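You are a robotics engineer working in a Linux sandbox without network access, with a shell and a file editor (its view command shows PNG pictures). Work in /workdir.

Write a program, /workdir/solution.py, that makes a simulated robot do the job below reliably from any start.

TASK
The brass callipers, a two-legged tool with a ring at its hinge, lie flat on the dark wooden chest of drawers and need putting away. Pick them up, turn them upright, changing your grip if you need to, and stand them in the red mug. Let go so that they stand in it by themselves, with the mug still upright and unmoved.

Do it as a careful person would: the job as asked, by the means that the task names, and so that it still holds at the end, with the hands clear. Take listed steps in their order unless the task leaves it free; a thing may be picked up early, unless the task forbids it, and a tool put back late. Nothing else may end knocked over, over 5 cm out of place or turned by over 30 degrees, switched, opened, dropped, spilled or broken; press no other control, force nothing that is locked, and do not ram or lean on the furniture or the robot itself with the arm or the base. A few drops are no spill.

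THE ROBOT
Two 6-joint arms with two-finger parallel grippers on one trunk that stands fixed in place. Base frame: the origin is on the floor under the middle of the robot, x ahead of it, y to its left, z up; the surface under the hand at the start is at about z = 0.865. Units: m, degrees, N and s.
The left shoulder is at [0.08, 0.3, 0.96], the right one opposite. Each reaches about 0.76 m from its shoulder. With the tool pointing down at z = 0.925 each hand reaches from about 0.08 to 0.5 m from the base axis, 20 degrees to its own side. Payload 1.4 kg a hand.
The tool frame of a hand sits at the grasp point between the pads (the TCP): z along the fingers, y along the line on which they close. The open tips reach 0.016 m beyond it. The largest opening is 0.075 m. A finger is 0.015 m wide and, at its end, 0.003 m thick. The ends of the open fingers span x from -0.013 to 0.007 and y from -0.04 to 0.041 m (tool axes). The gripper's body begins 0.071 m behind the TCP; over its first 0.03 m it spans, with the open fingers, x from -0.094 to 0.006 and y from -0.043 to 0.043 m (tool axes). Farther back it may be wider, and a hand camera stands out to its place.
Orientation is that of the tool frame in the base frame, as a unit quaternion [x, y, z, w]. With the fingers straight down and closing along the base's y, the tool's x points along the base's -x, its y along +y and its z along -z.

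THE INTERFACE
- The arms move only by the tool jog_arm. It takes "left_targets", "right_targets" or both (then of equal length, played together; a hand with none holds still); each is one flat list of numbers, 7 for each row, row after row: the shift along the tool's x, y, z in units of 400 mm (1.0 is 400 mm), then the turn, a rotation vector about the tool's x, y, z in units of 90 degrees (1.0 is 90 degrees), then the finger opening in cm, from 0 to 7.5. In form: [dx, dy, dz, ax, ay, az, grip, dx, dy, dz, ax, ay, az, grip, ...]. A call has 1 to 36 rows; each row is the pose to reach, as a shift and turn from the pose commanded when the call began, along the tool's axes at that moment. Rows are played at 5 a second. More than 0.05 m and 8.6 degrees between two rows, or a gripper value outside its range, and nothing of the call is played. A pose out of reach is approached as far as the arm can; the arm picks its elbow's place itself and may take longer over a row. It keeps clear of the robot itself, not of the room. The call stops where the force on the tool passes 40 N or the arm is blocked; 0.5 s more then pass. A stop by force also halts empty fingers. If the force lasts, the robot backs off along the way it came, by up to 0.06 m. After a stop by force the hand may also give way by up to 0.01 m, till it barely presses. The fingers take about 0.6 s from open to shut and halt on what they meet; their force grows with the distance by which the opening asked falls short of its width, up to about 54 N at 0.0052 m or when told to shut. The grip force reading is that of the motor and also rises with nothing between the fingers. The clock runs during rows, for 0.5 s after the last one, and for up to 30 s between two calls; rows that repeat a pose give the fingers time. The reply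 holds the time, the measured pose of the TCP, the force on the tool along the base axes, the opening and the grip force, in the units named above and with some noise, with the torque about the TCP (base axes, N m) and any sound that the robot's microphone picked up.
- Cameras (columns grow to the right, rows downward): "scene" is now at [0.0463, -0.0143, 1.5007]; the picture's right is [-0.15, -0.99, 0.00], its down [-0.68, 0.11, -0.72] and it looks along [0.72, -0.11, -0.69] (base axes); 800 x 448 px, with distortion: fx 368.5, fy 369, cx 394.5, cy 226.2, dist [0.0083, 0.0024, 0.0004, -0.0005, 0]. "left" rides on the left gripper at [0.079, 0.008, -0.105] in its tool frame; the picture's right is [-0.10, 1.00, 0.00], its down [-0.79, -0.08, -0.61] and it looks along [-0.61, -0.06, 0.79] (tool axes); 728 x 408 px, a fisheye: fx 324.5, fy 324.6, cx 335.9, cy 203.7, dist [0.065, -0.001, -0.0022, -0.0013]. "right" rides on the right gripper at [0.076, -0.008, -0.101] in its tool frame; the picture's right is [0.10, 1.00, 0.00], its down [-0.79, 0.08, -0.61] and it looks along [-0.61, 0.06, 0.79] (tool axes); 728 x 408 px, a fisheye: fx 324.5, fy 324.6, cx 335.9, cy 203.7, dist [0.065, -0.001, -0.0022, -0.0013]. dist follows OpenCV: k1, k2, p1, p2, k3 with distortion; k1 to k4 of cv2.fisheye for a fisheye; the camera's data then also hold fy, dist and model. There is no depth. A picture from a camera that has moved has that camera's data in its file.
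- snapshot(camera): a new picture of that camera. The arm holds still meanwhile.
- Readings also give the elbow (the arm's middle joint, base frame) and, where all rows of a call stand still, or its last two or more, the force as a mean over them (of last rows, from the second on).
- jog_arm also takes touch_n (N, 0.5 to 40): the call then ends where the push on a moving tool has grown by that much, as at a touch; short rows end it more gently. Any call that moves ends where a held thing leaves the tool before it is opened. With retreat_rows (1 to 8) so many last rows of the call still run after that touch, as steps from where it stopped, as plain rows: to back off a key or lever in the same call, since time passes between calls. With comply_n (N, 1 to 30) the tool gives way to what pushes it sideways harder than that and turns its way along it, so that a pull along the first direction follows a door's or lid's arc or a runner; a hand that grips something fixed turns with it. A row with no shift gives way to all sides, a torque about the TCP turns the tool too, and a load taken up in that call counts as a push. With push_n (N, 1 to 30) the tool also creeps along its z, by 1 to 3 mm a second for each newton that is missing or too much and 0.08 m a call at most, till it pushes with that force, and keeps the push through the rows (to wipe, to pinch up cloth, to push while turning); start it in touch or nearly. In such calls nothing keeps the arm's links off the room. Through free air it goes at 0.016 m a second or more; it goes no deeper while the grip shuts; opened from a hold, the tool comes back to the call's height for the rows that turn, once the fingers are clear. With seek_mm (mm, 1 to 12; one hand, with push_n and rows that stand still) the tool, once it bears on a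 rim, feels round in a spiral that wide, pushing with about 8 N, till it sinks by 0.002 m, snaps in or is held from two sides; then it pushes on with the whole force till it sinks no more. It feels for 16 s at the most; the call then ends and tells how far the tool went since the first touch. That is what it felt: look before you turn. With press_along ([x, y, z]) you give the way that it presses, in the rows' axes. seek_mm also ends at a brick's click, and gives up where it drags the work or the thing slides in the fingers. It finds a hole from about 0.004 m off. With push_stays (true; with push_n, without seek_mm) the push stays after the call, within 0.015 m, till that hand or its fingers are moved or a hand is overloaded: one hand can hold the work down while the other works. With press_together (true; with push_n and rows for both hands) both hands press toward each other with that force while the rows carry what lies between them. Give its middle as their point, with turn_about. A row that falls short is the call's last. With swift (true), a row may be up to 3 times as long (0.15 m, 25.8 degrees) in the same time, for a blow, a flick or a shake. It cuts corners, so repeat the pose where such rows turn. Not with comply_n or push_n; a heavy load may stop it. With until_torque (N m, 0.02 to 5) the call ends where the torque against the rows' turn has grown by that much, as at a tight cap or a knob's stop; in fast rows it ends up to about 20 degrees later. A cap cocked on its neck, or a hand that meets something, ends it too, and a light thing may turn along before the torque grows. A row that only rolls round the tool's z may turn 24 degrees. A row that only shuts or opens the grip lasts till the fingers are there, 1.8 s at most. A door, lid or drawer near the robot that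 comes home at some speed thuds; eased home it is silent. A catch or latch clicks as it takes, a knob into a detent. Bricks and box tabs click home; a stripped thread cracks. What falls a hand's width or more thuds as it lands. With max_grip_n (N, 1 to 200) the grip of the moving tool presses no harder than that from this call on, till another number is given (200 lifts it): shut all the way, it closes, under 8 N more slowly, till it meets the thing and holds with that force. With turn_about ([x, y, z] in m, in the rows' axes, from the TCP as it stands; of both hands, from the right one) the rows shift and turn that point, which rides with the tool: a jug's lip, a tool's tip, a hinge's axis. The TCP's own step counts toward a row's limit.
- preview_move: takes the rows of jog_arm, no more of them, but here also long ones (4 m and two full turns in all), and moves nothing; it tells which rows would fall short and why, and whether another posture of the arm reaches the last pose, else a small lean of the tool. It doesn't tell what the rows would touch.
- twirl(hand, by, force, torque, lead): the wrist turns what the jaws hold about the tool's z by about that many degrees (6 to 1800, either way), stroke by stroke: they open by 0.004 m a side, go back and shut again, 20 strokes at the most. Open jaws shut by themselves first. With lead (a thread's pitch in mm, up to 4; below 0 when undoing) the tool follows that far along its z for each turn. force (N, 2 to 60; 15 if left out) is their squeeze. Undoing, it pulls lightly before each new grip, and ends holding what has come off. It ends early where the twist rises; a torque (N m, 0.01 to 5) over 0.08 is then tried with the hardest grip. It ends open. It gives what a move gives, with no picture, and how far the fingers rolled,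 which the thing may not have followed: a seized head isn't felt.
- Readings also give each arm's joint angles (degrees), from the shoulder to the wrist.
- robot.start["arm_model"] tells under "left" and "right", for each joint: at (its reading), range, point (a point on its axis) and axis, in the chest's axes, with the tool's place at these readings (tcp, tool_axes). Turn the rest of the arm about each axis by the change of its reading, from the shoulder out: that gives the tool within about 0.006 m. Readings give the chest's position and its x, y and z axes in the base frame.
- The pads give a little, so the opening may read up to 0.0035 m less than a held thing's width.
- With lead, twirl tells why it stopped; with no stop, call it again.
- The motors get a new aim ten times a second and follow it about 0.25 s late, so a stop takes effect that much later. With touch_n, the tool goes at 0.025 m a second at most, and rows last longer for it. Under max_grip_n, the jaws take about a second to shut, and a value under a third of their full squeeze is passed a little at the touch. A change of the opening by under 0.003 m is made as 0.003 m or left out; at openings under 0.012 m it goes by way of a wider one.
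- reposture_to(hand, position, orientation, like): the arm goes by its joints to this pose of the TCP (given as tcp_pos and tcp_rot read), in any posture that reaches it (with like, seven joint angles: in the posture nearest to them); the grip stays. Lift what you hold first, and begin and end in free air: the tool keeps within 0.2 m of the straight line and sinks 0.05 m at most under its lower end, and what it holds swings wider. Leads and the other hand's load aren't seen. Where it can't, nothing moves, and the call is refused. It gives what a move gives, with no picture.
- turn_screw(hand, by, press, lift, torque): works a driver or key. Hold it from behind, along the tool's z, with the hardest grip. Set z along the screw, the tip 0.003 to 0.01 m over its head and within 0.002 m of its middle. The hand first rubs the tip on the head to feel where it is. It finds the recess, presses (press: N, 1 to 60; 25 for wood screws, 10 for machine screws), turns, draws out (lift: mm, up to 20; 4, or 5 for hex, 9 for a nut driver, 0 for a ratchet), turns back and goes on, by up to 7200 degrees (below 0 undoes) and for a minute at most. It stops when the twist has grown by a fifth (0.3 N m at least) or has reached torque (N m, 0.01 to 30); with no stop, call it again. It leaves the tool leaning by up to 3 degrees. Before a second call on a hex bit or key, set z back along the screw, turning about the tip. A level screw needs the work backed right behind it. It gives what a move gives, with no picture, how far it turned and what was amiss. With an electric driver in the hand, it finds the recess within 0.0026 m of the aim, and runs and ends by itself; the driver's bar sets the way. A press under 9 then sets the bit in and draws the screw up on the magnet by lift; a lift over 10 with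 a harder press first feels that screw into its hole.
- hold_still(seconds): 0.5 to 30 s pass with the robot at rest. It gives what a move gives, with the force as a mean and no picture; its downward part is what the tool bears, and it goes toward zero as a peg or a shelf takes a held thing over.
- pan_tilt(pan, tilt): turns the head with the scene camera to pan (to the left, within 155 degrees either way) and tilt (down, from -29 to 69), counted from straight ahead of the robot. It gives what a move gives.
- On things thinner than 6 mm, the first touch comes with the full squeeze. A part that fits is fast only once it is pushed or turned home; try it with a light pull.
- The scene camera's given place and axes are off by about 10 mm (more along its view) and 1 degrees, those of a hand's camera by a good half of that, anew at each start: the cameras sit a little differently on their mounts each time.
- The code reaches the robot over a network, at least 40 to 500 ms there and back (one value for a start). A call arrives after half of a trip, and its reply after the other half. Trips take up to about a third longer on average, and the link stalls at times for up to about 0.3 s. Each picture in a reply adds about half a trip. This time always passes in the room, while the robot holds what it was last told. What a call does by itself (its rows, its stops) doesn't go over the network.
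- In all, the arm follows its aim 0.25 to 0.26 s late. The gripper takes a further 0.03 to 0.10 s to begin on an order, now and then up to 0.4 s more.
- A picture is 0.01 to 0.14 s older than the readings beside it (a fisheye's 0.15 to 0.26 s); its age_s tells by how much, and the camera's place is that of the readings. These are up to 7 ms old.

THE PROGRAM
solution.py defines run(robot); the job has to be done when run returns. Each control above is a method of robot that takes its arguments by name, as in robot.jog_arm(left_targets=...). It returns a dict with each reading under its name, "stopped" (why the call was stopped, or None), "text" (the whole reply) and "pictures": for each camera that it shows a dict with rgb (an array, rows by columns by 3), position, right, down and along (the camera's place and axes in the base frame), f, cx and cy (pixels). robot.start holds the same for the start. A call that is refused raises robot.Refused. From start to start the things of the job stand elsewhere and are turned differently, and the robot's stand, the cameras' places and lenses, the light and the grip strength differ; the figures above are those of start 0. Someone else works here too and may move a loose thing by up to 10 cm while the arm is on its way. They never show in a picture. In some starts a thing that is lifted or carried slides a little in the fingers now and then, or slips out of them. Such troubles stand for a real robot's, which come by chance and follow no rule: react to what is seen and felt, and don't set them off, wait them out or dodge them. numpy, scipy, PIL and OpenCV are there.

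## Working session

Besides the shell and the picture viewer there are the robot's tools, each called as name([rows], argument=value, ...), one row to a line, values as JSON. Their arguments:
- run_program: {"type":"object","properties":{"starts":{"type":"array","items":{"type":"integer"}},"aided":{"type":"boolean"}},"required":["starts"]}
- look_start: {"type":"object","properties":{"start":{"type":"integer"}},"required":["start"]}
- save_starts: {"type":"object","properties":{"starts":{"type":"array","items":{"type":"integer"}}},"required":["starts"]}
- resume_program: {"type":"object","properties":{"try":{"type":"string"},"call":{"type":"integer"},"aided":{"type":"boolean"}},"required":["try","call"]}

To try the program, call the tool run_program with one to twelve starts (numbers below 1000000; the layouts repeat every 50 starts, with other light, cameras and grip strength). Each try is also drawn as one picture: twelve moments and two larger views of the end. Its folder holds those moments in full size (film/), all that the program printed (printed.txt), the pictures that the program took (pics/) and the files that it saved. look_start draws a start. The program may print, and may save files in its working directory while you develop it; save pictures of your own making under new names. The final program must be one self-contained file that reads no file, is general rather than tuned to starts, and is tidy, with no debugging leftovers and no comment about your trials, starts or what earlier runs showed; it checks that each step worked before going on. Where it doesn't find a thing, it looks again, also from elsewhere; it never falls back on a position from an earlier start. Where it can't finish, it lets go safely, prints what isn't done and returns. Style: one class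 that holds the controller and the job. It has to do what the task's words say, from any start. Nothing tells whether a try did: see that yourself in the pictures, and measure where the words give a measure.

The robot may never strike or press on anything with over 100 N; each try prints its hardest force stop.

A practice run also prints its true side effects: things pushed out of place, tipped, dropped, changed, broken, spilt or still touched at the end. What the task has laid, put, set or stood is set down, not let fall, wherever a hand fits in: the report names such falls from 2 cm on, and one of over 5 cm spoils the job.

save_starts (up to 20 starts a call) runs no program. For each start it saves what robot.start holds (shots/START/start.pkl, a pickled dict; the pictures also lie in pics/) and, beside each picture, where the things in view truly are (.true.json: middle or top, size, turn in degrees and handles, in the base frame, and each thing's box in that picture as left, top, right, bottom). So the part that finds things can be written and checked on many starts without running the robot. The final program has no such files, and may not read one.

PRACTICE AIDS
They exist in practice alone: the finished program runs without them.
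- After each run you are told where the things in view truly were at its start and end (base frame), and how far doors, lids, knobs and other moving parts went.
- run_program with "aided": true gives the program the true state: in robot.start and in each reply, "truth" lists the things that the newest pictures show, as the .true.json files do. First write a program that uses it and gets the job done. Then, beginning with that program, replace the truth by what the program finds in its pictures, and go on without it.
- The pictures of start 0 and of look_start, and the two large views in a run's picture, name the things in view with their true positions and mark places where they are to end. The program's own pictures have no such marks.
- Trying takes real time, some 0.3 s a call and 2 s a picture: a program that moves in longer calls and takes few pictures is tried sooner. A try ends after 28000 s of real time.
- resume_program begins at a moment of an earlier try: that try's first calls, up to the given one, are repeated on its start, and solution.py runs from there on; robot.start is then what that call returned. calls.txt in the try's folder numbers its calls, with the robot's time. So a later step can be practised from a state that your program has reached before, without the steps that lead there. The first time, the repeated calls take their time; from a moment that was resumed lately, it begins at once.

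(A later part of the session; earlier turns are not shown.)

```bash
cd /workdir; cut -c1-210 runs/013_start4/log.txt
```

```text
#1 t2 l (0.307, 0.300, 0.935) err (-1.500, 0.000, -4.500) (0.100, 0.800, -0.100) F (-0.400, -0.500, -2.100) gap 74.9 
#2 t3 l (0.250, 0.360, 0.990) err (2.300, 0.500, 0.500) (0.600, -0.100, 0.100) F (2.800, -1.600, 0.500) gap 74.9 
#3 t5 r (0.398, -0.300, 0.935) err (-1.100, 0.300, -6.000) (-0.000, 1.000, -0.000) F (-1.700, 0.100, -2.700) gap 74.9 
#4 t6 r (0.250, -0.360, 0.990) err (3.400, -0.400, 0.200) (-0.200, -0.200, -0.500) F (3.700, 1.900, 1.600) gap 74.9 
#5 pan_tilt {'pan': 0, 'tilt': 55}
#6 snap scene ((0.623, -0.020, 0.872), -90.000, 88) (0.487, 0.204, 0.872)
mug 0.960 [0.4766, 0.2021, 0.865] [-31.7, 28.7, -0.0]mm (0.618, 0.911)
edge 0.393 shelf [0.523, 0.29]
standing 0.267 (144, 33, 30, -0.010)
lying 0.350 [0.6518, -0.0242, 0.87] -0.140 0.840
plan 2.980 (right, [-90.0, -20.0, 0.0]mm, 0, 26) [[0.6518, -0.0242], [0.6518, -0.0242], [0.5018, -0.1142]] [-0.1, 29.9] edge 0.393
#7 t16 r (0.548, -0.024, 0.934) err (-0.900, -1.900, 5.400) (0.200, -0.000, 0.300) F (-11.300, -8.400, -3.600) gap 33.4 
#8 snap scene ((0.623, -0.020, 0.872), -90.000, 88) (0.487, 0.204, 0.872)
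mug 0.950 [0.4766, 0.202, 0.865] [-31.2, 51.3, -0.0]mm (0.614, 0.903)
#9 snap right ((0.623, -0.020, 0.872), -90.000, 88) (0.487, 0.204, 0.872)
mount [1.0, 1.2, -3.0]mm
inspect 0.690 [0.663, -0.0201, 0.8749] [-1.1, -2.5, 0.2] 0.914
agree [11.2, 4.0, 0.0]mm 0.247
plan 4.337 (right, [-90.0, 20.0, 0.0]mm, 0, 38) [[0.663, -0.0203], [0.663, -0.0203], [0.498, -0.1103]] [-0.1, 59.9] edge 0.404
#10 t20 r (0.562, 0.002, 0.895) err (-2.000, -1.700, 6.300) (0.100, 0.200, 0.500) F (-7.700, -6.300, -1.200) gap 33.4 
#11 t21 r (0.562, 0.002, 0.895) err (0.000, -0.100, 0.500) (0.200, -0.100, -0.100) F (-3.200, -3.800, -0.100) gap 33.4 
#12 snap right ((0.623, -0.020, 0.872), -90.000, 88) (0.487, 0.204, 0.872)
follow 0.710 [0.6619, -0.019, 0.877] [-1.0, 1.2, 2.1]mm [-0.6742, 0.07, -0.6301] 0.781
#13 t23 r (0.561, 0.004, 0.895) err (2.100, 0.500, -0.500) (0.300, -0.300, -0.300) F (-6.800, -5.300, -0.500) gap 33.4 
#14 t24 r (0.561, 0.004, 0.873) err (4.000, 0.600, 11.900) (-0.000, -1.500, -0.600) F (4.700, 4.500, 7.200) gap 33.8 
#15 t25 r (0.561, 0.004, 0.868) err (4.300, 0.100, 16.500) (-0.200, -1.900, -0.800) F (3.500, 5.400, 7.700) gap 33.8 
#16 t26 r (0.561, 0.004, 0.880) err (4.200, 0.100, 5.200) (-0.300, -1.800, -0.800) F (-2.900, -2.700, 0.100) gap 33.4 
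#17 t28 r (0.561, 0.004, 0.880) err (3.800, -0.900, 5.000) (-0.600, -1.400, -0.700) F (0.900, 1.000, 2.000) gap 8.0 
#18 t34 r (0.429, -0.186, 0.880) err (6.400, 6.900, -1.400) (0.800, -1.300, -0.700) F (3.300, 1.800, 0.900) gap 7.6 
#19 t35 r (0.429, -0.186, 0.878) err (0.500, -1.200, -0.700) (0.600, -1.300, -0.900) F (4.000, 1.700, -0.500) gap 7.6 
#20 t36 r (0.430, -0.186, 0.878) err (0.200, -0.600, -0.300) (0.700, -1.300, -0.700) F (3.400, 1.200, 1.400) gap 7.6 
#21 t38 r (0.430, -0.186, 0.878) err (1.300, -2.100, -0.000) (0.200, -1.800, -0.800) F (3.000, 1.400, 1.400) gap 27.7 
#22 t39 r (0.430, -0.186, 0.908) err (-8.000, -4.200, -9.800) (-0.200, 0.400, -0.800) F (-2.600, 1.200, -3.400) gap 27.7 
#23 t40 r (0.430, -0.186, 0.935) err (-8.000, -3.500, -10.000) (-0.300, 0.400, -0.700) F (1.400, 0.100, -2.800) gap 27.7 
#24 t43 r (0.250, -0.360, 0.990) err (-8.400, -1.200, -6.900) (0.300, 0.400, -0.400) F (0.300, 0.600, -2.600) gap 27.7 
#25 t44 r (0.250, -0.360, 0.990) err (-2.600, -1.300, -0.400) (-0.100, -0.700, 0.100) F (-2.400, -1.400, -1.800) gap 27.7 
#26 snap scene ((0.475, -0.146, 0.870), -29.000, 90) (0.487, 0.204, 0.872)
mug 0.950 [0.4878, 0.2061, 0.865] [-23.3, 40.4, -0.0]mm (0.613, 0.907)
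edge 0.405 shelf [0.535, 0.294]
standing 0.222 (144, 33, 30, -0.010)
lying 0.480 [0.4897, -0.1178, 0.87] 60.089 0.887
#27 t48 r (0.442, -0.201, 0.936) err (-2.000, -3.700, 4.400) (-0.100, -0.700, -0.900) F (-9.300, -1.900, -2.600) gap 45.6 
#28 t49 r (0.442, -0.201, 0.936) err (0.700, -2.200, 0.300) (-0.200, -0.100, 0.300) F (-5.100, -2.900, -1.500) gap 45.6 
#29 snap scene ((0.475, -0.146, 0.870), -29.000, 90) (0.487, 0.204, 0.872)
mug 0.950 [0.4879, 0.2059, 0.865] [-33.5, 26.2, -0.0]mm (0.615, 0.918)
#30 snap right ((0.475, -0.146, 0.870), -29.000, 90) (0.487, 0.204, 0.872)
inspect 0.650 [0.4919, -0.1128, 0.8643] [-3.6, 0.9, 1.6] 0.992
agree [3.0, 4.6, -0.0]mm 1.541
#31 t52 r (0.491, -0.114, 0.892) err (0.400, -1.500, 2.600) (-0.200, -0.400, 1.000) F (-3.200, -2.500, -0.900) gap 45.6 
#32 t53 r (0.491, -0.114, 0.892) err (0.900, 0.400, -0.200) (-0.100, 0.100, -0.200) F (-5.500, -3.600, -0.700) gap 45.6 
#33 snap right ((0.475, -0.146, 0.870), -29.000, 90) (0.487, 0.204, 0.872)
follow 0.770 [0.4926, -0.1097, 0.8658] [0.7, 3.1, 1.5]mm [0.552, -0.4784, -0.1958] 0.500
#34 t54 r (0.491, -0.111, 0.892) err (0.300, 0.800, -0.500) (-0.100, 0.100, -0.200) F (-7.700, -4.800, -2.400) gap 45.6 
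#35 t55 r (0.491, -0.111, 0.870) err (1.600, 1.600, 12.600) (0.100, -0.800, -0.300) F (7.700, 3.300, 8.300) gap 45.6 
#36 t56 r (0.491, -0.111, 0.865) err (1.600, 1.400, 17.300) (-0.000, -1.100, -0.300) F (7.300, 2.700, 8.900) gap 45.6 
#37 t57 r (0.491, -0.111, 0.878) err (1.600, 1.400, 5.200) (-0.100, -0.600, -0.300) F (-8.000, -4.600, 0.500) gap 45.6 
#38 snap right ((0.475, -0.146, 0.870), -29.000, 90) (0.487, 0.204, 0.872)
follow 0.790 [0.4913, -0.1144, 0.872] [-1.3, -4.6, -0.2]mm [0.2854, -0.6647, -0.2035] 0.457
miss [6.1, -1.0, -0.3]mm
#39 t59 r (0.491, -0.111, 0.898) err (-0.500, 1.300, -6.200) (-0.500, 0.700, -0.200) F (-6.300, -2.600, -2.400) gap 45.6 
#40 t60 r (0.491, -0.114, 0.900) err (0.900, 2.300, 1.700) (0.500, -0.200, -0.200) F (4.500, 1.500, 2.600) gap 45.6 
#41 t61 r (0.491, -0.114, 0.900) err (-0.300, 1.300, -0.600) (0.100, 0.300, -0.200) F (0.800, -0.500, 0.300) gap 45.6 
#42 snap right ((0.475, -0.146, 0.870), -29.000, 90) (0.487, 0.204, 0.872)
follow 0.770 [0.4912, -0.1151, 0.8723] [-0.1, -0.7, 0.3]mm [-0.3095, -0.1702, 0.1188] 0.499
#43 t62 r (0.491, -0.116, 0.900) err (-0.500, 2.700, -1.100) (0.100, 0.500, -0.200) F (1.300, 0.500, 1.700) gap 45.6 
#44 t63 r (0.491, -0.116, 0.878) err (-2.700, 0.800, 5.600) (-0.200, 0.600, -0.400) F (6.900, 4.000, 6.300) gap 45.6 
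#45 t64 r (0.491, -0.116, 0.873) err (-2.800, 0.700, 10.200) (0.000, 0.300, -0.400) F (5.000, 2.600, 6.400) gap 45.6 
#46 t65 r (0.491, -0.116, 0.879) err (-2.900, 0.900, 4.800) (0.000, 0.300, -0.200) F (-5.400, -2.100, 2.200) gap 45.6 
#47 snap right ((0.475, -0.146, 0.870), -29.000, 90) (0.487, 0.204, 0.872)
follow 0.790 [0.4919, -0.1155, 0.872] [0.7, -0.4, -0.4]mm [-0.128, -0.3895, -0.0494] 0.477
miss [-1.0, -3.5, 0.5]mm
#48 t67 r (0.491, -0.116, 0.879) err (-2.800, 1.100, 4.800) (-0.200, 0.300, -0.400) F (-4.000, -1.300, 1.900) gap 20.9 
#49 t69 r (0.491, -0.116, 0.929) err (-0.600, 1.500, -11.600) (-0.800, 1.300, -0.200) F (0.000, -0.700, 0.100) gap 0.0 ['stopped in row 5 (right hand): the held thing left the tool; the commanded pose is now th
TROUBLE stopped in row 5 (right hand): the held thing left the tool; the commanded pose is now the measured one
#50 t70 r (0.490, -0.115, 0.917) err (0.100, -0.100, 0.000) (0.000, 0.000, 0.000) F (0.300, 0.900, 0.100) gap 0.0 
#51 t72 r (0.490, -0.115, 0.917) err (0.100, -0.400, 0.900) (0.000, 0.000, 0.000) F (1.100, 0.000, -0.600) gap 46.4 
#52 t73 r (0.490, -0.115, 0.947) err (-0.100, -0.500, -4.100) (-0.200, 0.800, 0.000) F (7.700, 4.100, 1.400) gap 46.4 
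SETBACK stopped in row 5 (right hand): the held thing left the tool; the commanded pose is now the measured one
#53 t76 r (0.250, -0.360, 0.990) err (3.300, -0.900, 0.400) (-0.500, -0.400, -0.300) F (2.800, 0.800, 1.100) gap 46.4 
#54 snap scene ((0.476, -0.143, 0.870), -26.000, 90) (0.487, 0.204, 0.872)
mug 0.940 [0.4907, 0.2107, 0.8651] [-30.4, 39.0, -0.0]mm (0.612, 0.900)
edge 0.408 shelf [0.538, 0.3]
standing 0.234 (144, 33, 30, -0.010)
lying 0.510 [0.4936, -0.1086, 0.87] 63.038 0.899
#55 t80 r (0.450, -0.194, 0.936) err (-1.300, -1.400, 2.700) (0.300, -0.300, -0.300) F (-8.900, -3.300, -2.500) gap 46.4 
#56 snap scene ((0.476, -0.143, 0.870), -26.000, 90) (0.487, 0.204, 0.872)
mug 0.940 [0.4909, 0.2106, 0.8651] [-29.9, 36.3, -0.0]mm (0.615, 0.915)
#57 snap right ((0.476, -0.143, 0.870), -26.000, 90) (0.487, 0.204, 0.872)
inspect 0.670 [0.4924, -0.1102, 0.8635] [-3.7, 1.1, 1.4] 0.992
agree [-0.4, -1.9, -0.0]mm 1.376
#58 t82 r (0.492, -0.111, 0.891) err (1.100, -0.600, 4.900) (0.500, -0.300, 0.200) F (-13.300, -5.700, -3.300) gap 46.4 
#59 t84 r (0.492, -0.111, 0.891) err (0.700, -0.200, 1.500) (-0.000, -0.300, -0.100) F (2.700, 1.200, 0.000) gap 46.4 
#60 snap right ((0.476, -0.143, 0.870), -26.000, 90) (0.487, 0.204, 0.872)
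follow 0.750 [0.4931, -0.1067, 0.8652] [0.7, 3.5, 1.7]mm [0.4733, -0.4659, 0.0236] 0.475
#61 t85 r (0.492, -0.108, 0.891) err (-0.000, 0.000, -0.500) (-0.100, -0.100, 0.100) F (-7.900, -4.000, -1.200) gap 46.4 
#62 t86 r (0.492, -0.108, 0.869) err (0.600, -0.400, 13.500) (0.000, -1.000, 0.000) F (-4.700, -2.200, 4.900) gap 46.4 
#63 t88 r (0.492, -0.108, 0.864) err (0.300, 0.000, 18.200) (0.000, -1.300, 0.000) F (1.700, 0.800, 8.000) gap 46.4 
#64 t88 r (0.492, -0.108, 0.878) err (0.300, 0.100, 5.200) (-0.200, -0.900, 0.000) F (-8.500, -4.200, -0.800) gap 46.4 
#65 snap right ((0.476, -0.143, 0.870), -26.000, 90) (0.487, 0.204, 0.872)
follow 0.790 [0.4916, -0.1118, 0.8719] [-1.5, -5.1, -0.3]mm [0.4834, -0.7755, -0.171] 0.442
miss [5.6, -1.2, -0.1]mm
#66 t90 r (0.492, -0.108, 0.898) err (-0.200, 0.000, -3.900) (-0.600, 0.200, 0.000) F (7.600, 3.500, 1.900) gap 46.4 
#67 t91 r (0.491, -0.111, 0.900) err (0.100, -1.000, -0.600) (-0.100, 0.000, -0.100) F (-12.800, -7.000, -2.600) gap 46.4 
#68 snap right ((0.476, -0.143, 0.870), -26.000, 90) (0.487, 0.204, 0.872)
follow 0.760 [0.4915, -0.1119, 0.872] [-0.1, -0.1, 0.1]mm [-0.3136, -0.0325, 0.1559] 0.509
#69 t92 r (0.491, -0.111, 0.900) err (0.300, -1.300, -0.800) (0.000, 0.100, -0.000) F (-5.400, -3.500, -1.400) gap 46.4 
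#70 t93 r (0.491, -0.111, 0.878) err (-0.400, -0.600, 5.800) (-0.100, -0.100, -0.000) F (8.400, 3.700, 5.200) gap 46.4 
#71 t94 r (0.491, -0.111, 0.873) err (-0.600, -0.600, 10.600) (0.000, -0.300, -0.000) F (7.200, 3.300, 7.800) gap 46.4 
#72 t95 r (0.491, -0.111, 0.879) err (-0.600, -0.700, 4.900) (-0.000, -0.200, -0.000) F (-1.600, -1.600, 2.300) gap 46.4 
#73 snap right ((0.476, -0.143, 0.870), -26.000, 90) (0.487, 0.204, 0.872)
follow 0.800 [0.4915, -0.1113, 0.8726] [0.0, 0.6, 0.0]mm [0.2256, -0.546, -0.0456] 0.464
miss [0.1, -0.9, -0.0]mm
#74 t97 r (0.491, -0.111, 0.879) err (-2.700, 0.500, 4.700) (-0.100, 0.000, 0.100) F (5.100, 2.100, 5.100) gap 20.9 
#75 t99 r (0.491, -0.111, 0.929) err (-1.200, 0.400, -12.900) (-0.700, 1.500, 0.100) F (-3.700, -2.300, -2.900) gap 20.5 
#76 snap right ((0.476, -0.142, 0.901), -24.000, 87) (0.487, 0.204, 0.872)
gripped ([-1.2, 0.5, 2.1]mm, [5.8, 0.5, -2.7], 0.505)
#77 t104 r (0.493, 0.211, 1.133) err (0.400, -0.200, -5.300) (-0.600, 0.500, -0.400) F (4.500, 2.200, 1.300) gap 20.5 
#78 t106 l (0.306, 0.222, 1.106) err (0.400, 1.200, -4.600) (0.400, 0.800, 0.200) F (-2.000, 4.000, -4.900) gap 74.9 
#79 snap right ((0.489, 0.212, 1.089), 3.000, 4) (0.487, 0.204, 0.872)
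gripped ([2.7, -0.2, 0.6]mm, [-0.1131, 0.163, -0.1521], 0.484)
#80 snap scene ((0.489, 0.212, 1.089), 3.000, 4) (0.487, 0.204, 0.872)
mug 0.960 [0.4901, 0.209, 0.8651] [-43.6, 27.2, -0.0]mm (0.620, 0.876)
held scene ([-2.9, -6.1, -5.1]mm, [2.3, -3.2, 0.7], 0.426)
#81 snap left ((0.489, 0.212, 1.089), 3.000, 4) (0.487, 0.204, 0.872)
mug 0.980 [0.4789, 0.2081, 0.8816] [-2.2, -1.8, -0.0] (0.640, 0.984)
held left ([0.3, -5.1, -0.4]mm, [-0.1, 0.1, 2.4], 0.746)
tips [-1.0, -1.7, 36.6]mm axis [0.0261, 0.0936, 0.9953] hinge in tool [1.5, 0.2, 8.8]mm
aim [-6.8, 0.9, 36.6]mm
#82 t108 r (0.494, 0.217, 1.114) err (0.100, 0.200, -0.900) (-0.900, 0.700, -0.100) F (-10.700, -8.500, -4.100) gap 20.5 
#83 snap right ((0.490, 0.218, 1.075), 3.000, 5) (0.487, 0.204, 0.872)
gripped ([-0.8, 0.1, 0.5]mm, [3.9, 0.9, -0.3], 0.482)
#84 snap scene ((0.490, 0.218, 1.075), 3.000, 5) (0.487, 0.204, 0.872)
mug 0.960 [0.4902, 0.2091, 0.8651] [-41.9, 19.3, -0.0]mm (0.616, 0.879)
held scene None
#85 snap left ((0.490, 0.218, 1.075), 3.000, 5) (0.487, 0.204, 0.872)
mug 0.970 [0.4787, 0.208, 0.8817] [-2.2, -1.8, -0.0] (0.652, 0.985)
held left ([-3.7, -2.6, -7.7]mm, [1.7, 3.4, 0.2], 0.715)
tips [-2.9, 5.0, 17.0]mm axis [0.0184, 0.0896, 0.9958] hinge in tool [7.7, 4.1, 8.4]mm
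aim [-0.5, 3.6, 17.0]mm
#86 t110 r (0.498, 0.218, 1.112) err (-0.800, 2.100, -0.200) (-0.700, 0.500, -0.100) F (-10.700, -8.300, -3.500) gap 20.5 
#87 snap right ((0.493, 0.221, 1.073), 3.000, 4) (0.487, 0.204, 0.872)
gripped ([-1.8, -0.1, 0.8]mm, [0.7164, -0.0065, -0.1304], 0.479)
#88 snap scene ((0.493, 0.221, 1.074), 3.000, 4) (0.487, 0.204, 0.872)
mug 0.960 [0.4901, 0.2089, 0.8651] [-40.9, 25.0, -0.0]mm (0.610, 0.881)
held scene ([16.6, -0.2, 14.7]mm, [1.6, -3.8, 0.4], 0.375)
#89 snap left ((0.493, 0.221, 1.074), 3.000, 4) (0.487, 0.204, 0.872)
mug 0.980 [0.4783, 0.2082, 0.882] [-2.2, -1.8, -0.0] (0.656, 0.988)
held left ([-10.9, -3.4, -9.6]mm, [1.7, 0.7, 1.5], 0.682)
tips [21.3, 7.0, 4.1]mm axis [-0.0319, 0.0901, 0.9954] hinge in tool [17.6, -11.2, 8.0]mm
aim [5.4, -19.9, 4.1]mm
#90 t114 r (0.477, 0.218, 1.121) err (3.000, 0.300, -13.000) (-1.400, 1.400, -0.000) F (11.600, 9.800, 3.400) gap 20.5 
#91 t114 r (0.476, 0.218, 1.108) err (2.100, 0.300, -4.500) (-1.900, 1.800, -0.200) F (9.400, 8.000, 1.600) gap 20.5 
#92 t115 r (0.476, 0.218, 1.104) err (-0.600, 0.100, 0.800) (-1.900, 1.800, -0.200) F (8.400, 6.700, 1.100) gap 20.5 
#93 snap right ((0.470, 0.219, 1.065), 3.000, 6) (0.487, 0.204, 0.872)
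gripped ([1.6, 0.2, -1.1]mm, [0.5454, -0.0308, -0.1096], 0.462)
#94 snap scene ((0.470, 0.219, 1.065), 3.000, 6) (0.487, 0.204, 0.872)
mug 0.960 [0.4901, 0.2089, 0.8651] [-44.0, 37.7, -0.0]mm (0.622, 0.836)
held scene ([-7.6, -9.1, -11.1]mm, [2.5, -3.6, 0.3], 0.367)
#95 snap left ((0.470, 0.219, 1.065), 3.000, 6) (0.487, 0.204, 0.872)
mug 0.980 [0.479, 0.2079, 0.8813] [-2.4, -1.7, -0.0] (0.633, 0.947)
held left ([-1.5, -2.8, -8.6]mm, [2.1, -3.5, 1.2], 0.645)
tips [-18.5, 3.0, 4.6]mm axis [0.0002, 0.1013, 0.9949] hinge in tool [11.4, 2.6, 7.1]mm
aim [-5.4, 18.7, 4.6]mm
#96 t118 r (0.495, 0.220, 1.114) err (-4.800, 0.900, 15.300) (-0.700, 0.400, -0.300) F (5.400, 4.000, 0.000) gap 20.5 
#97 t119 r (0.495, 0.221, 1.129) err (-3.800, -1.400, 1.200) (-0.500, 0.300, -0.400) F (-4.600, -2.500, -0.900) gap 20.5 ['right hand out of reach, approached as far as the arm can: row 1 (row 1: the arm is str
TROUBLE the right arm fell short
#98 t123 r (0.490, -0.111, 0.909) err (3.600, 1.700, 2.200) (0.600, -0.600, 0.700) F (4.400, 2.900, 1.800) gap 20.5 
#99 t124 r (0.490, -0.111, 0.887) err (2.300, 1.000, -2.300) (0.300, 0.300, 0.700) F (8.700, 6.000, 1.900) gap 20.5 
#100 t125 r (0.490, -0.111, 0.882) err (2.400, 0.900, 2.300) (0.300, 0.100, 0.700) F (6.300, 4.000, 4.200) gap 20.9 
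#101 t126 r (0.490, -0.111, 0.882) err (2.400, 0.900, 2.300) (0.300, 0.100, 0.700) F (5.700, 3.600, 3.200) gap 20.9 
#102 t127 r (0.492, -0.111, 0.883) err (1.500, 0.800, 1.200) (0.400, -0.000, 0.700) F (-7.300, -3.000, -1.400) gap 20.5 
#103 t128 r (0.492, -0.111, 0.883) err (3.400, 1.400, 3.200) (0.500, -0.500, 0.600) F (-6.800, -3.800, -0.500) gap 45.6 
#104 t130 r (0.492, -0.111, 0.913) err (3.300, 0.900, -5.500) (0.000, 0.300, 0.500) F (5.400, 3.500, 0.400) gap 45.6 
SETBACK the right arm fell short
#105 t132 l (0.250, 0.360, 0.990) err (2.200, -0.100, 3.000) (0.900, -0.300, 0.300) F (0.500, -1.100, 2.300) gap 74.9 
#106 t133 r (0.492, -0.111, 0.935) err (3.700, 0.400, -6.900) (0.000, 0.600, 0.500) F (8.700, 4.800, 2.000) gap 45.6 
#107 t136 r (0.250, -0.360, 0.990) err (7.000, -2.500, -0.600) (-0.200, -0.400, -0.100) F (1.900, 0.100, -0.200) gap 45.6 
#108 snap scene ((0.479, -0.140, 0.870), -23.000, 90) (0.487, 0.204, 0.872)
mug 0.960 [0.4903, 0.2088, 0.8651] [-23.5, 51.7, -0.0]mm (0.615, 0.905)
edge 0.407 shelf [0.537, 0.298]
standing 0.227 (144, 33, 30, -0.010)
lying 0.480 [0.4944, -0.106, 0.87] 66.720 0.898
#109 t140 r (0.456, -0.194, 0.936) err (3.900, -1.200, 1.400) (0.300, -0.600, -0.300) F (-10.500, -3.800, -3.600) gap 45.6 
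#110 snap scene ((0.479, -0.140, 0.870), -23.000, 90) (0.487, 0.204, 0.872)
mug 0.960 [0.4904, 0.2089, 0.8651] [-8.3, 50.8, -0.0]mm (0.619, 0.919)
#111 snap right ((0.479, -0.140, 0.870), -23.000, 90) (0.487, 0.204, 0.872)
inspect 0.670 [0.4925, -0.1063, 0.8643] [-3.4, 1.5, 1.5] 0.983
agree [-1.0, -0.5, -0.0]mm 1.474
#112 t143 r (0.492, -0.107, 0.892) err (3.900, -0.800, 3.200) (0.400, -0.500, 0.400) F (-7.900, -4.500, -2.600) gap 45.6 
#113 t144 r (0.492, -0.107, 0.892) err (0.500, -0.400, -0.900) (0.000, 0.300, 0.100) F (-9.600, -5.500, -2.800) gap 45.6 
#114 snap right ((0.479, -0.140, 0.870), -23.000, 90) (0.487, 0.204, 0.872)
follow 0.760 [0.4941, -0.1021, 0.8655] [1.6, 4.1, 1.2]mm [0.639, -0.4489, -0.1744] 0.484
#115 t145 r (0.493, -0.103, 0.892) err (1.500, -0.000, 0.400) (0.200, -0.000, 0.400) F (-7.600, -4.600, -0.200) gap 45.6 
#116 t146 r (0.493, -0.103, 0.870) err (0.800, -0.500, 12.700) (0.100, -0.500, 0.300) F (-1.000, -0.700, 5.800) gap 45.2 
#117 t147 r (0.493, -0.103, 0.865) err (1.200, -1.100, 17.700) (-0.100, -0.600, 0.200) F (6.500, 3.900, 10.000) gap 45.2 
#118 t148 r (0.493, -0.103, 0.878) err (1.000, -1.300, 5.500) (-0.300, -0.300, 0.200) F (-11.800, -6.300, -1.500) gap 45.6 
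#119 snap right ((0.479, -0.140, 0.870), -23.000, 90) (0.487, 0.204, 0.872)
follow 0.690 [0.4927, -0.1075, 0.8718] [-1.4, -5.3, -0.7]mm [0.4766, -0.7653, 0.0169] 0.446
miss [5.0, 0.2, 0.4]mm
#120 t150 r (0.493, -0.103, 0.898) err (1.000, -0.500, -10.200) (-0.800, 0.900, -0.100) F (12.300, 6.600, 1.200) gap 45.6 
#121 t150 r (0.492, -0.109, 0.900) err (-1.800, 1.200, -6.800) (-0.600, 0.600, 0.200) F (-2.500, -0.900, -1.500) gap 45.6 
#122 t152 r (0.492, -0.109, 0.900) err (2.000, 0.100, 4.000) (0.100, -0.400, -0.300) F (1.900, 1.200, 1.100) gap 45.6 
#123 t153 r (0.492, -0.109, 0.900) err (-1.300, -1.600, -6.900) (-0.500, 0.800, -0.200) F (5.200, 2.600, 0.500) gap 45.6 
#124 t154 r (0.492, -0.109, 0.900) err (0.500, -0.400, -0.200) (0.200, -0.300, 0.000) F (7.200, 3.600, 1.400) gap 45.6 
#125 snap right ((0.479, -0.140, 0.870), -23.000, 90) (0.487, 0.204, 0.872)
follow 0.730 [0.4934, -0.1091, 0.8719] [0.7, -1.7, 0.1]mm [-0.0243, -0.1091, -0.177] 0.473
#126 t155 r (0.493, -0.110, 0.900) err (0.300, 0.900, -0.300) (0.200, -0.300, 0.000) F (6.000, 3.000, 0.000) gap 45.6 
#127 t156 r (0.493, -0.110, 0.878) err (0.500, 0.600, 6.200) (0.300, -0.500, 0.000) F (9.000, 6.000, 4.600) gap 45.6 
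#128 t157 r (0.493, -0.110, 0.873) err (0.400, 0.500, 10.800) (0.300, -0.800, 0.000) F (6.500, 4.400, 5.000) gap 45.6 
#129 t158 r (0.493, -0.110, 0.879) err (0.600, 0.600, 5.300) (0.500, -0.800, 0.000) F (-6.900, -3.400, -1.400) gap 45.6 
#130 snap right ((0.479, -0.140, 0.870), -23.000, 90) (0.487, 0.204, 0.872)
follow 0.730 [0.4934, -0.1096, 0.8727] [0.0, -0.4, -0.7]mm [-0.1864, -0.5064, -0.076] 0.452
miss [1.8, -0.4, 0.5]mm
#131 t160 r (0.493, -0.110, 0.879) err (0.500, 1.200, 5.700) (0.500, -0.800, 0.000) F (-4.600, -0.900, 0.000) gap 20.5 
#132 t162 r (0.493, -0.110, 0.929) err (0.700, 0.100, -1.500) (0.200, 0.100, 0.100) F (-0.100, 0.800, 0.000) gap 0.0 ['stopped in row 5 (right hand): the held thing left the tool; the commanded pose is now the 
TROUBLE stopped in row 5 (right hand): the held thing left the tool; the commanded pose is now the measured one
#133 t163 r (0.493, -0.110, 0.928) err (-0.100, 0.400, -0.200) (0.000, 0.000, 0.000) F (-0.500, 0.100, -0.500) gap 0.0 
#134 t164 r (0.493, -0.110, 0.928) err (-0.100, 0.500, -0.200) (0.100, 0.100, 0.200) F (-4.000, -1.600, -1.200) gap 46.4 
#135 t166 r (0.493, -0.110, 0.958) err (-1.000, 0.600, -10.100) (-0.500, 1.300, 0.200) F (6.700, 2.700, 1.800) gap 46.4 
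SETBACK stopped in row 5 (right hand): the held thing left the tool; the commanded pose is now the measured one
#136 t168 r (0.250, -0.360, 0.990) err (3.700, -0.900, -0.100) (0.000, -0.200, 0.000) F (3.700, 0.100, 2.000) gap 46.4 
#137 snap scene ((0.481, -0.136, 0.870), -22.000, 90) (0.487, 0.204, 0.872)
mug 0.950 [0.4893, 0.2083, 0.865] [-20.6, 40.0, -0.0]mm (0.618, 0.902)
edge 0.406 shelf [0.536, 0.296]
standing 0.210 (144, 33, 30, -0.010)
lying 0.480 [0.4953, -0.1019, 0.87] 67.065 0.889
#138 t173 r (0.458, -0.191, 0.936) err (-0.500, -2.300, 2.100) (0.300, -0.100, -0.500) F (-9.600, -3.000, -2.800) gap 46.4 
#139 snap scene ((0.481, -0.136, 0.870), -22.000, 90) (0.487, 0.204, 0.872)
mug 0.950 [0.4894, 0.2082, 0.865] [-25.4, 34.8, -0.0]mm (0.608, 0.915)
#140 snap right ((0.481, -0.136, 0.870), -22.000, 90) (0.487, 0.204, 0.872)
inspect 0.690 [0.4942, -0.1013, 0.8639] [-3.7, 0.4, 1.4] 0.976
agree [-0.2, 0.3, -0.0]mm 1.370
#141 t176 r (0.494, -0.102, 0.892) err (-0.000, -0.100, 4.500) (0.700, -0.300, 0.200) F (4.800, 2.500, 0.500) gap 46.4 
#142 t177 r (0.494, -0.102, 0.892) err (0.600, -0.700, 1.300) (0.200, -0.000, -0.300) F (-0.400, 0.100, 1.700) gap 46.4 
#143 snap right ((0.497, -0.062, 0.870), -20.000, 90) (0.487, 0.204, 0.872)
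follow 0.430 [0.4999, -0.0854, 0.8636] [5.7, 15.9, -0.3]mm [-0.1, 0.0, 1.7] 0.181
SETBACK the callipers are not where they were seen
cpu 20.249
```

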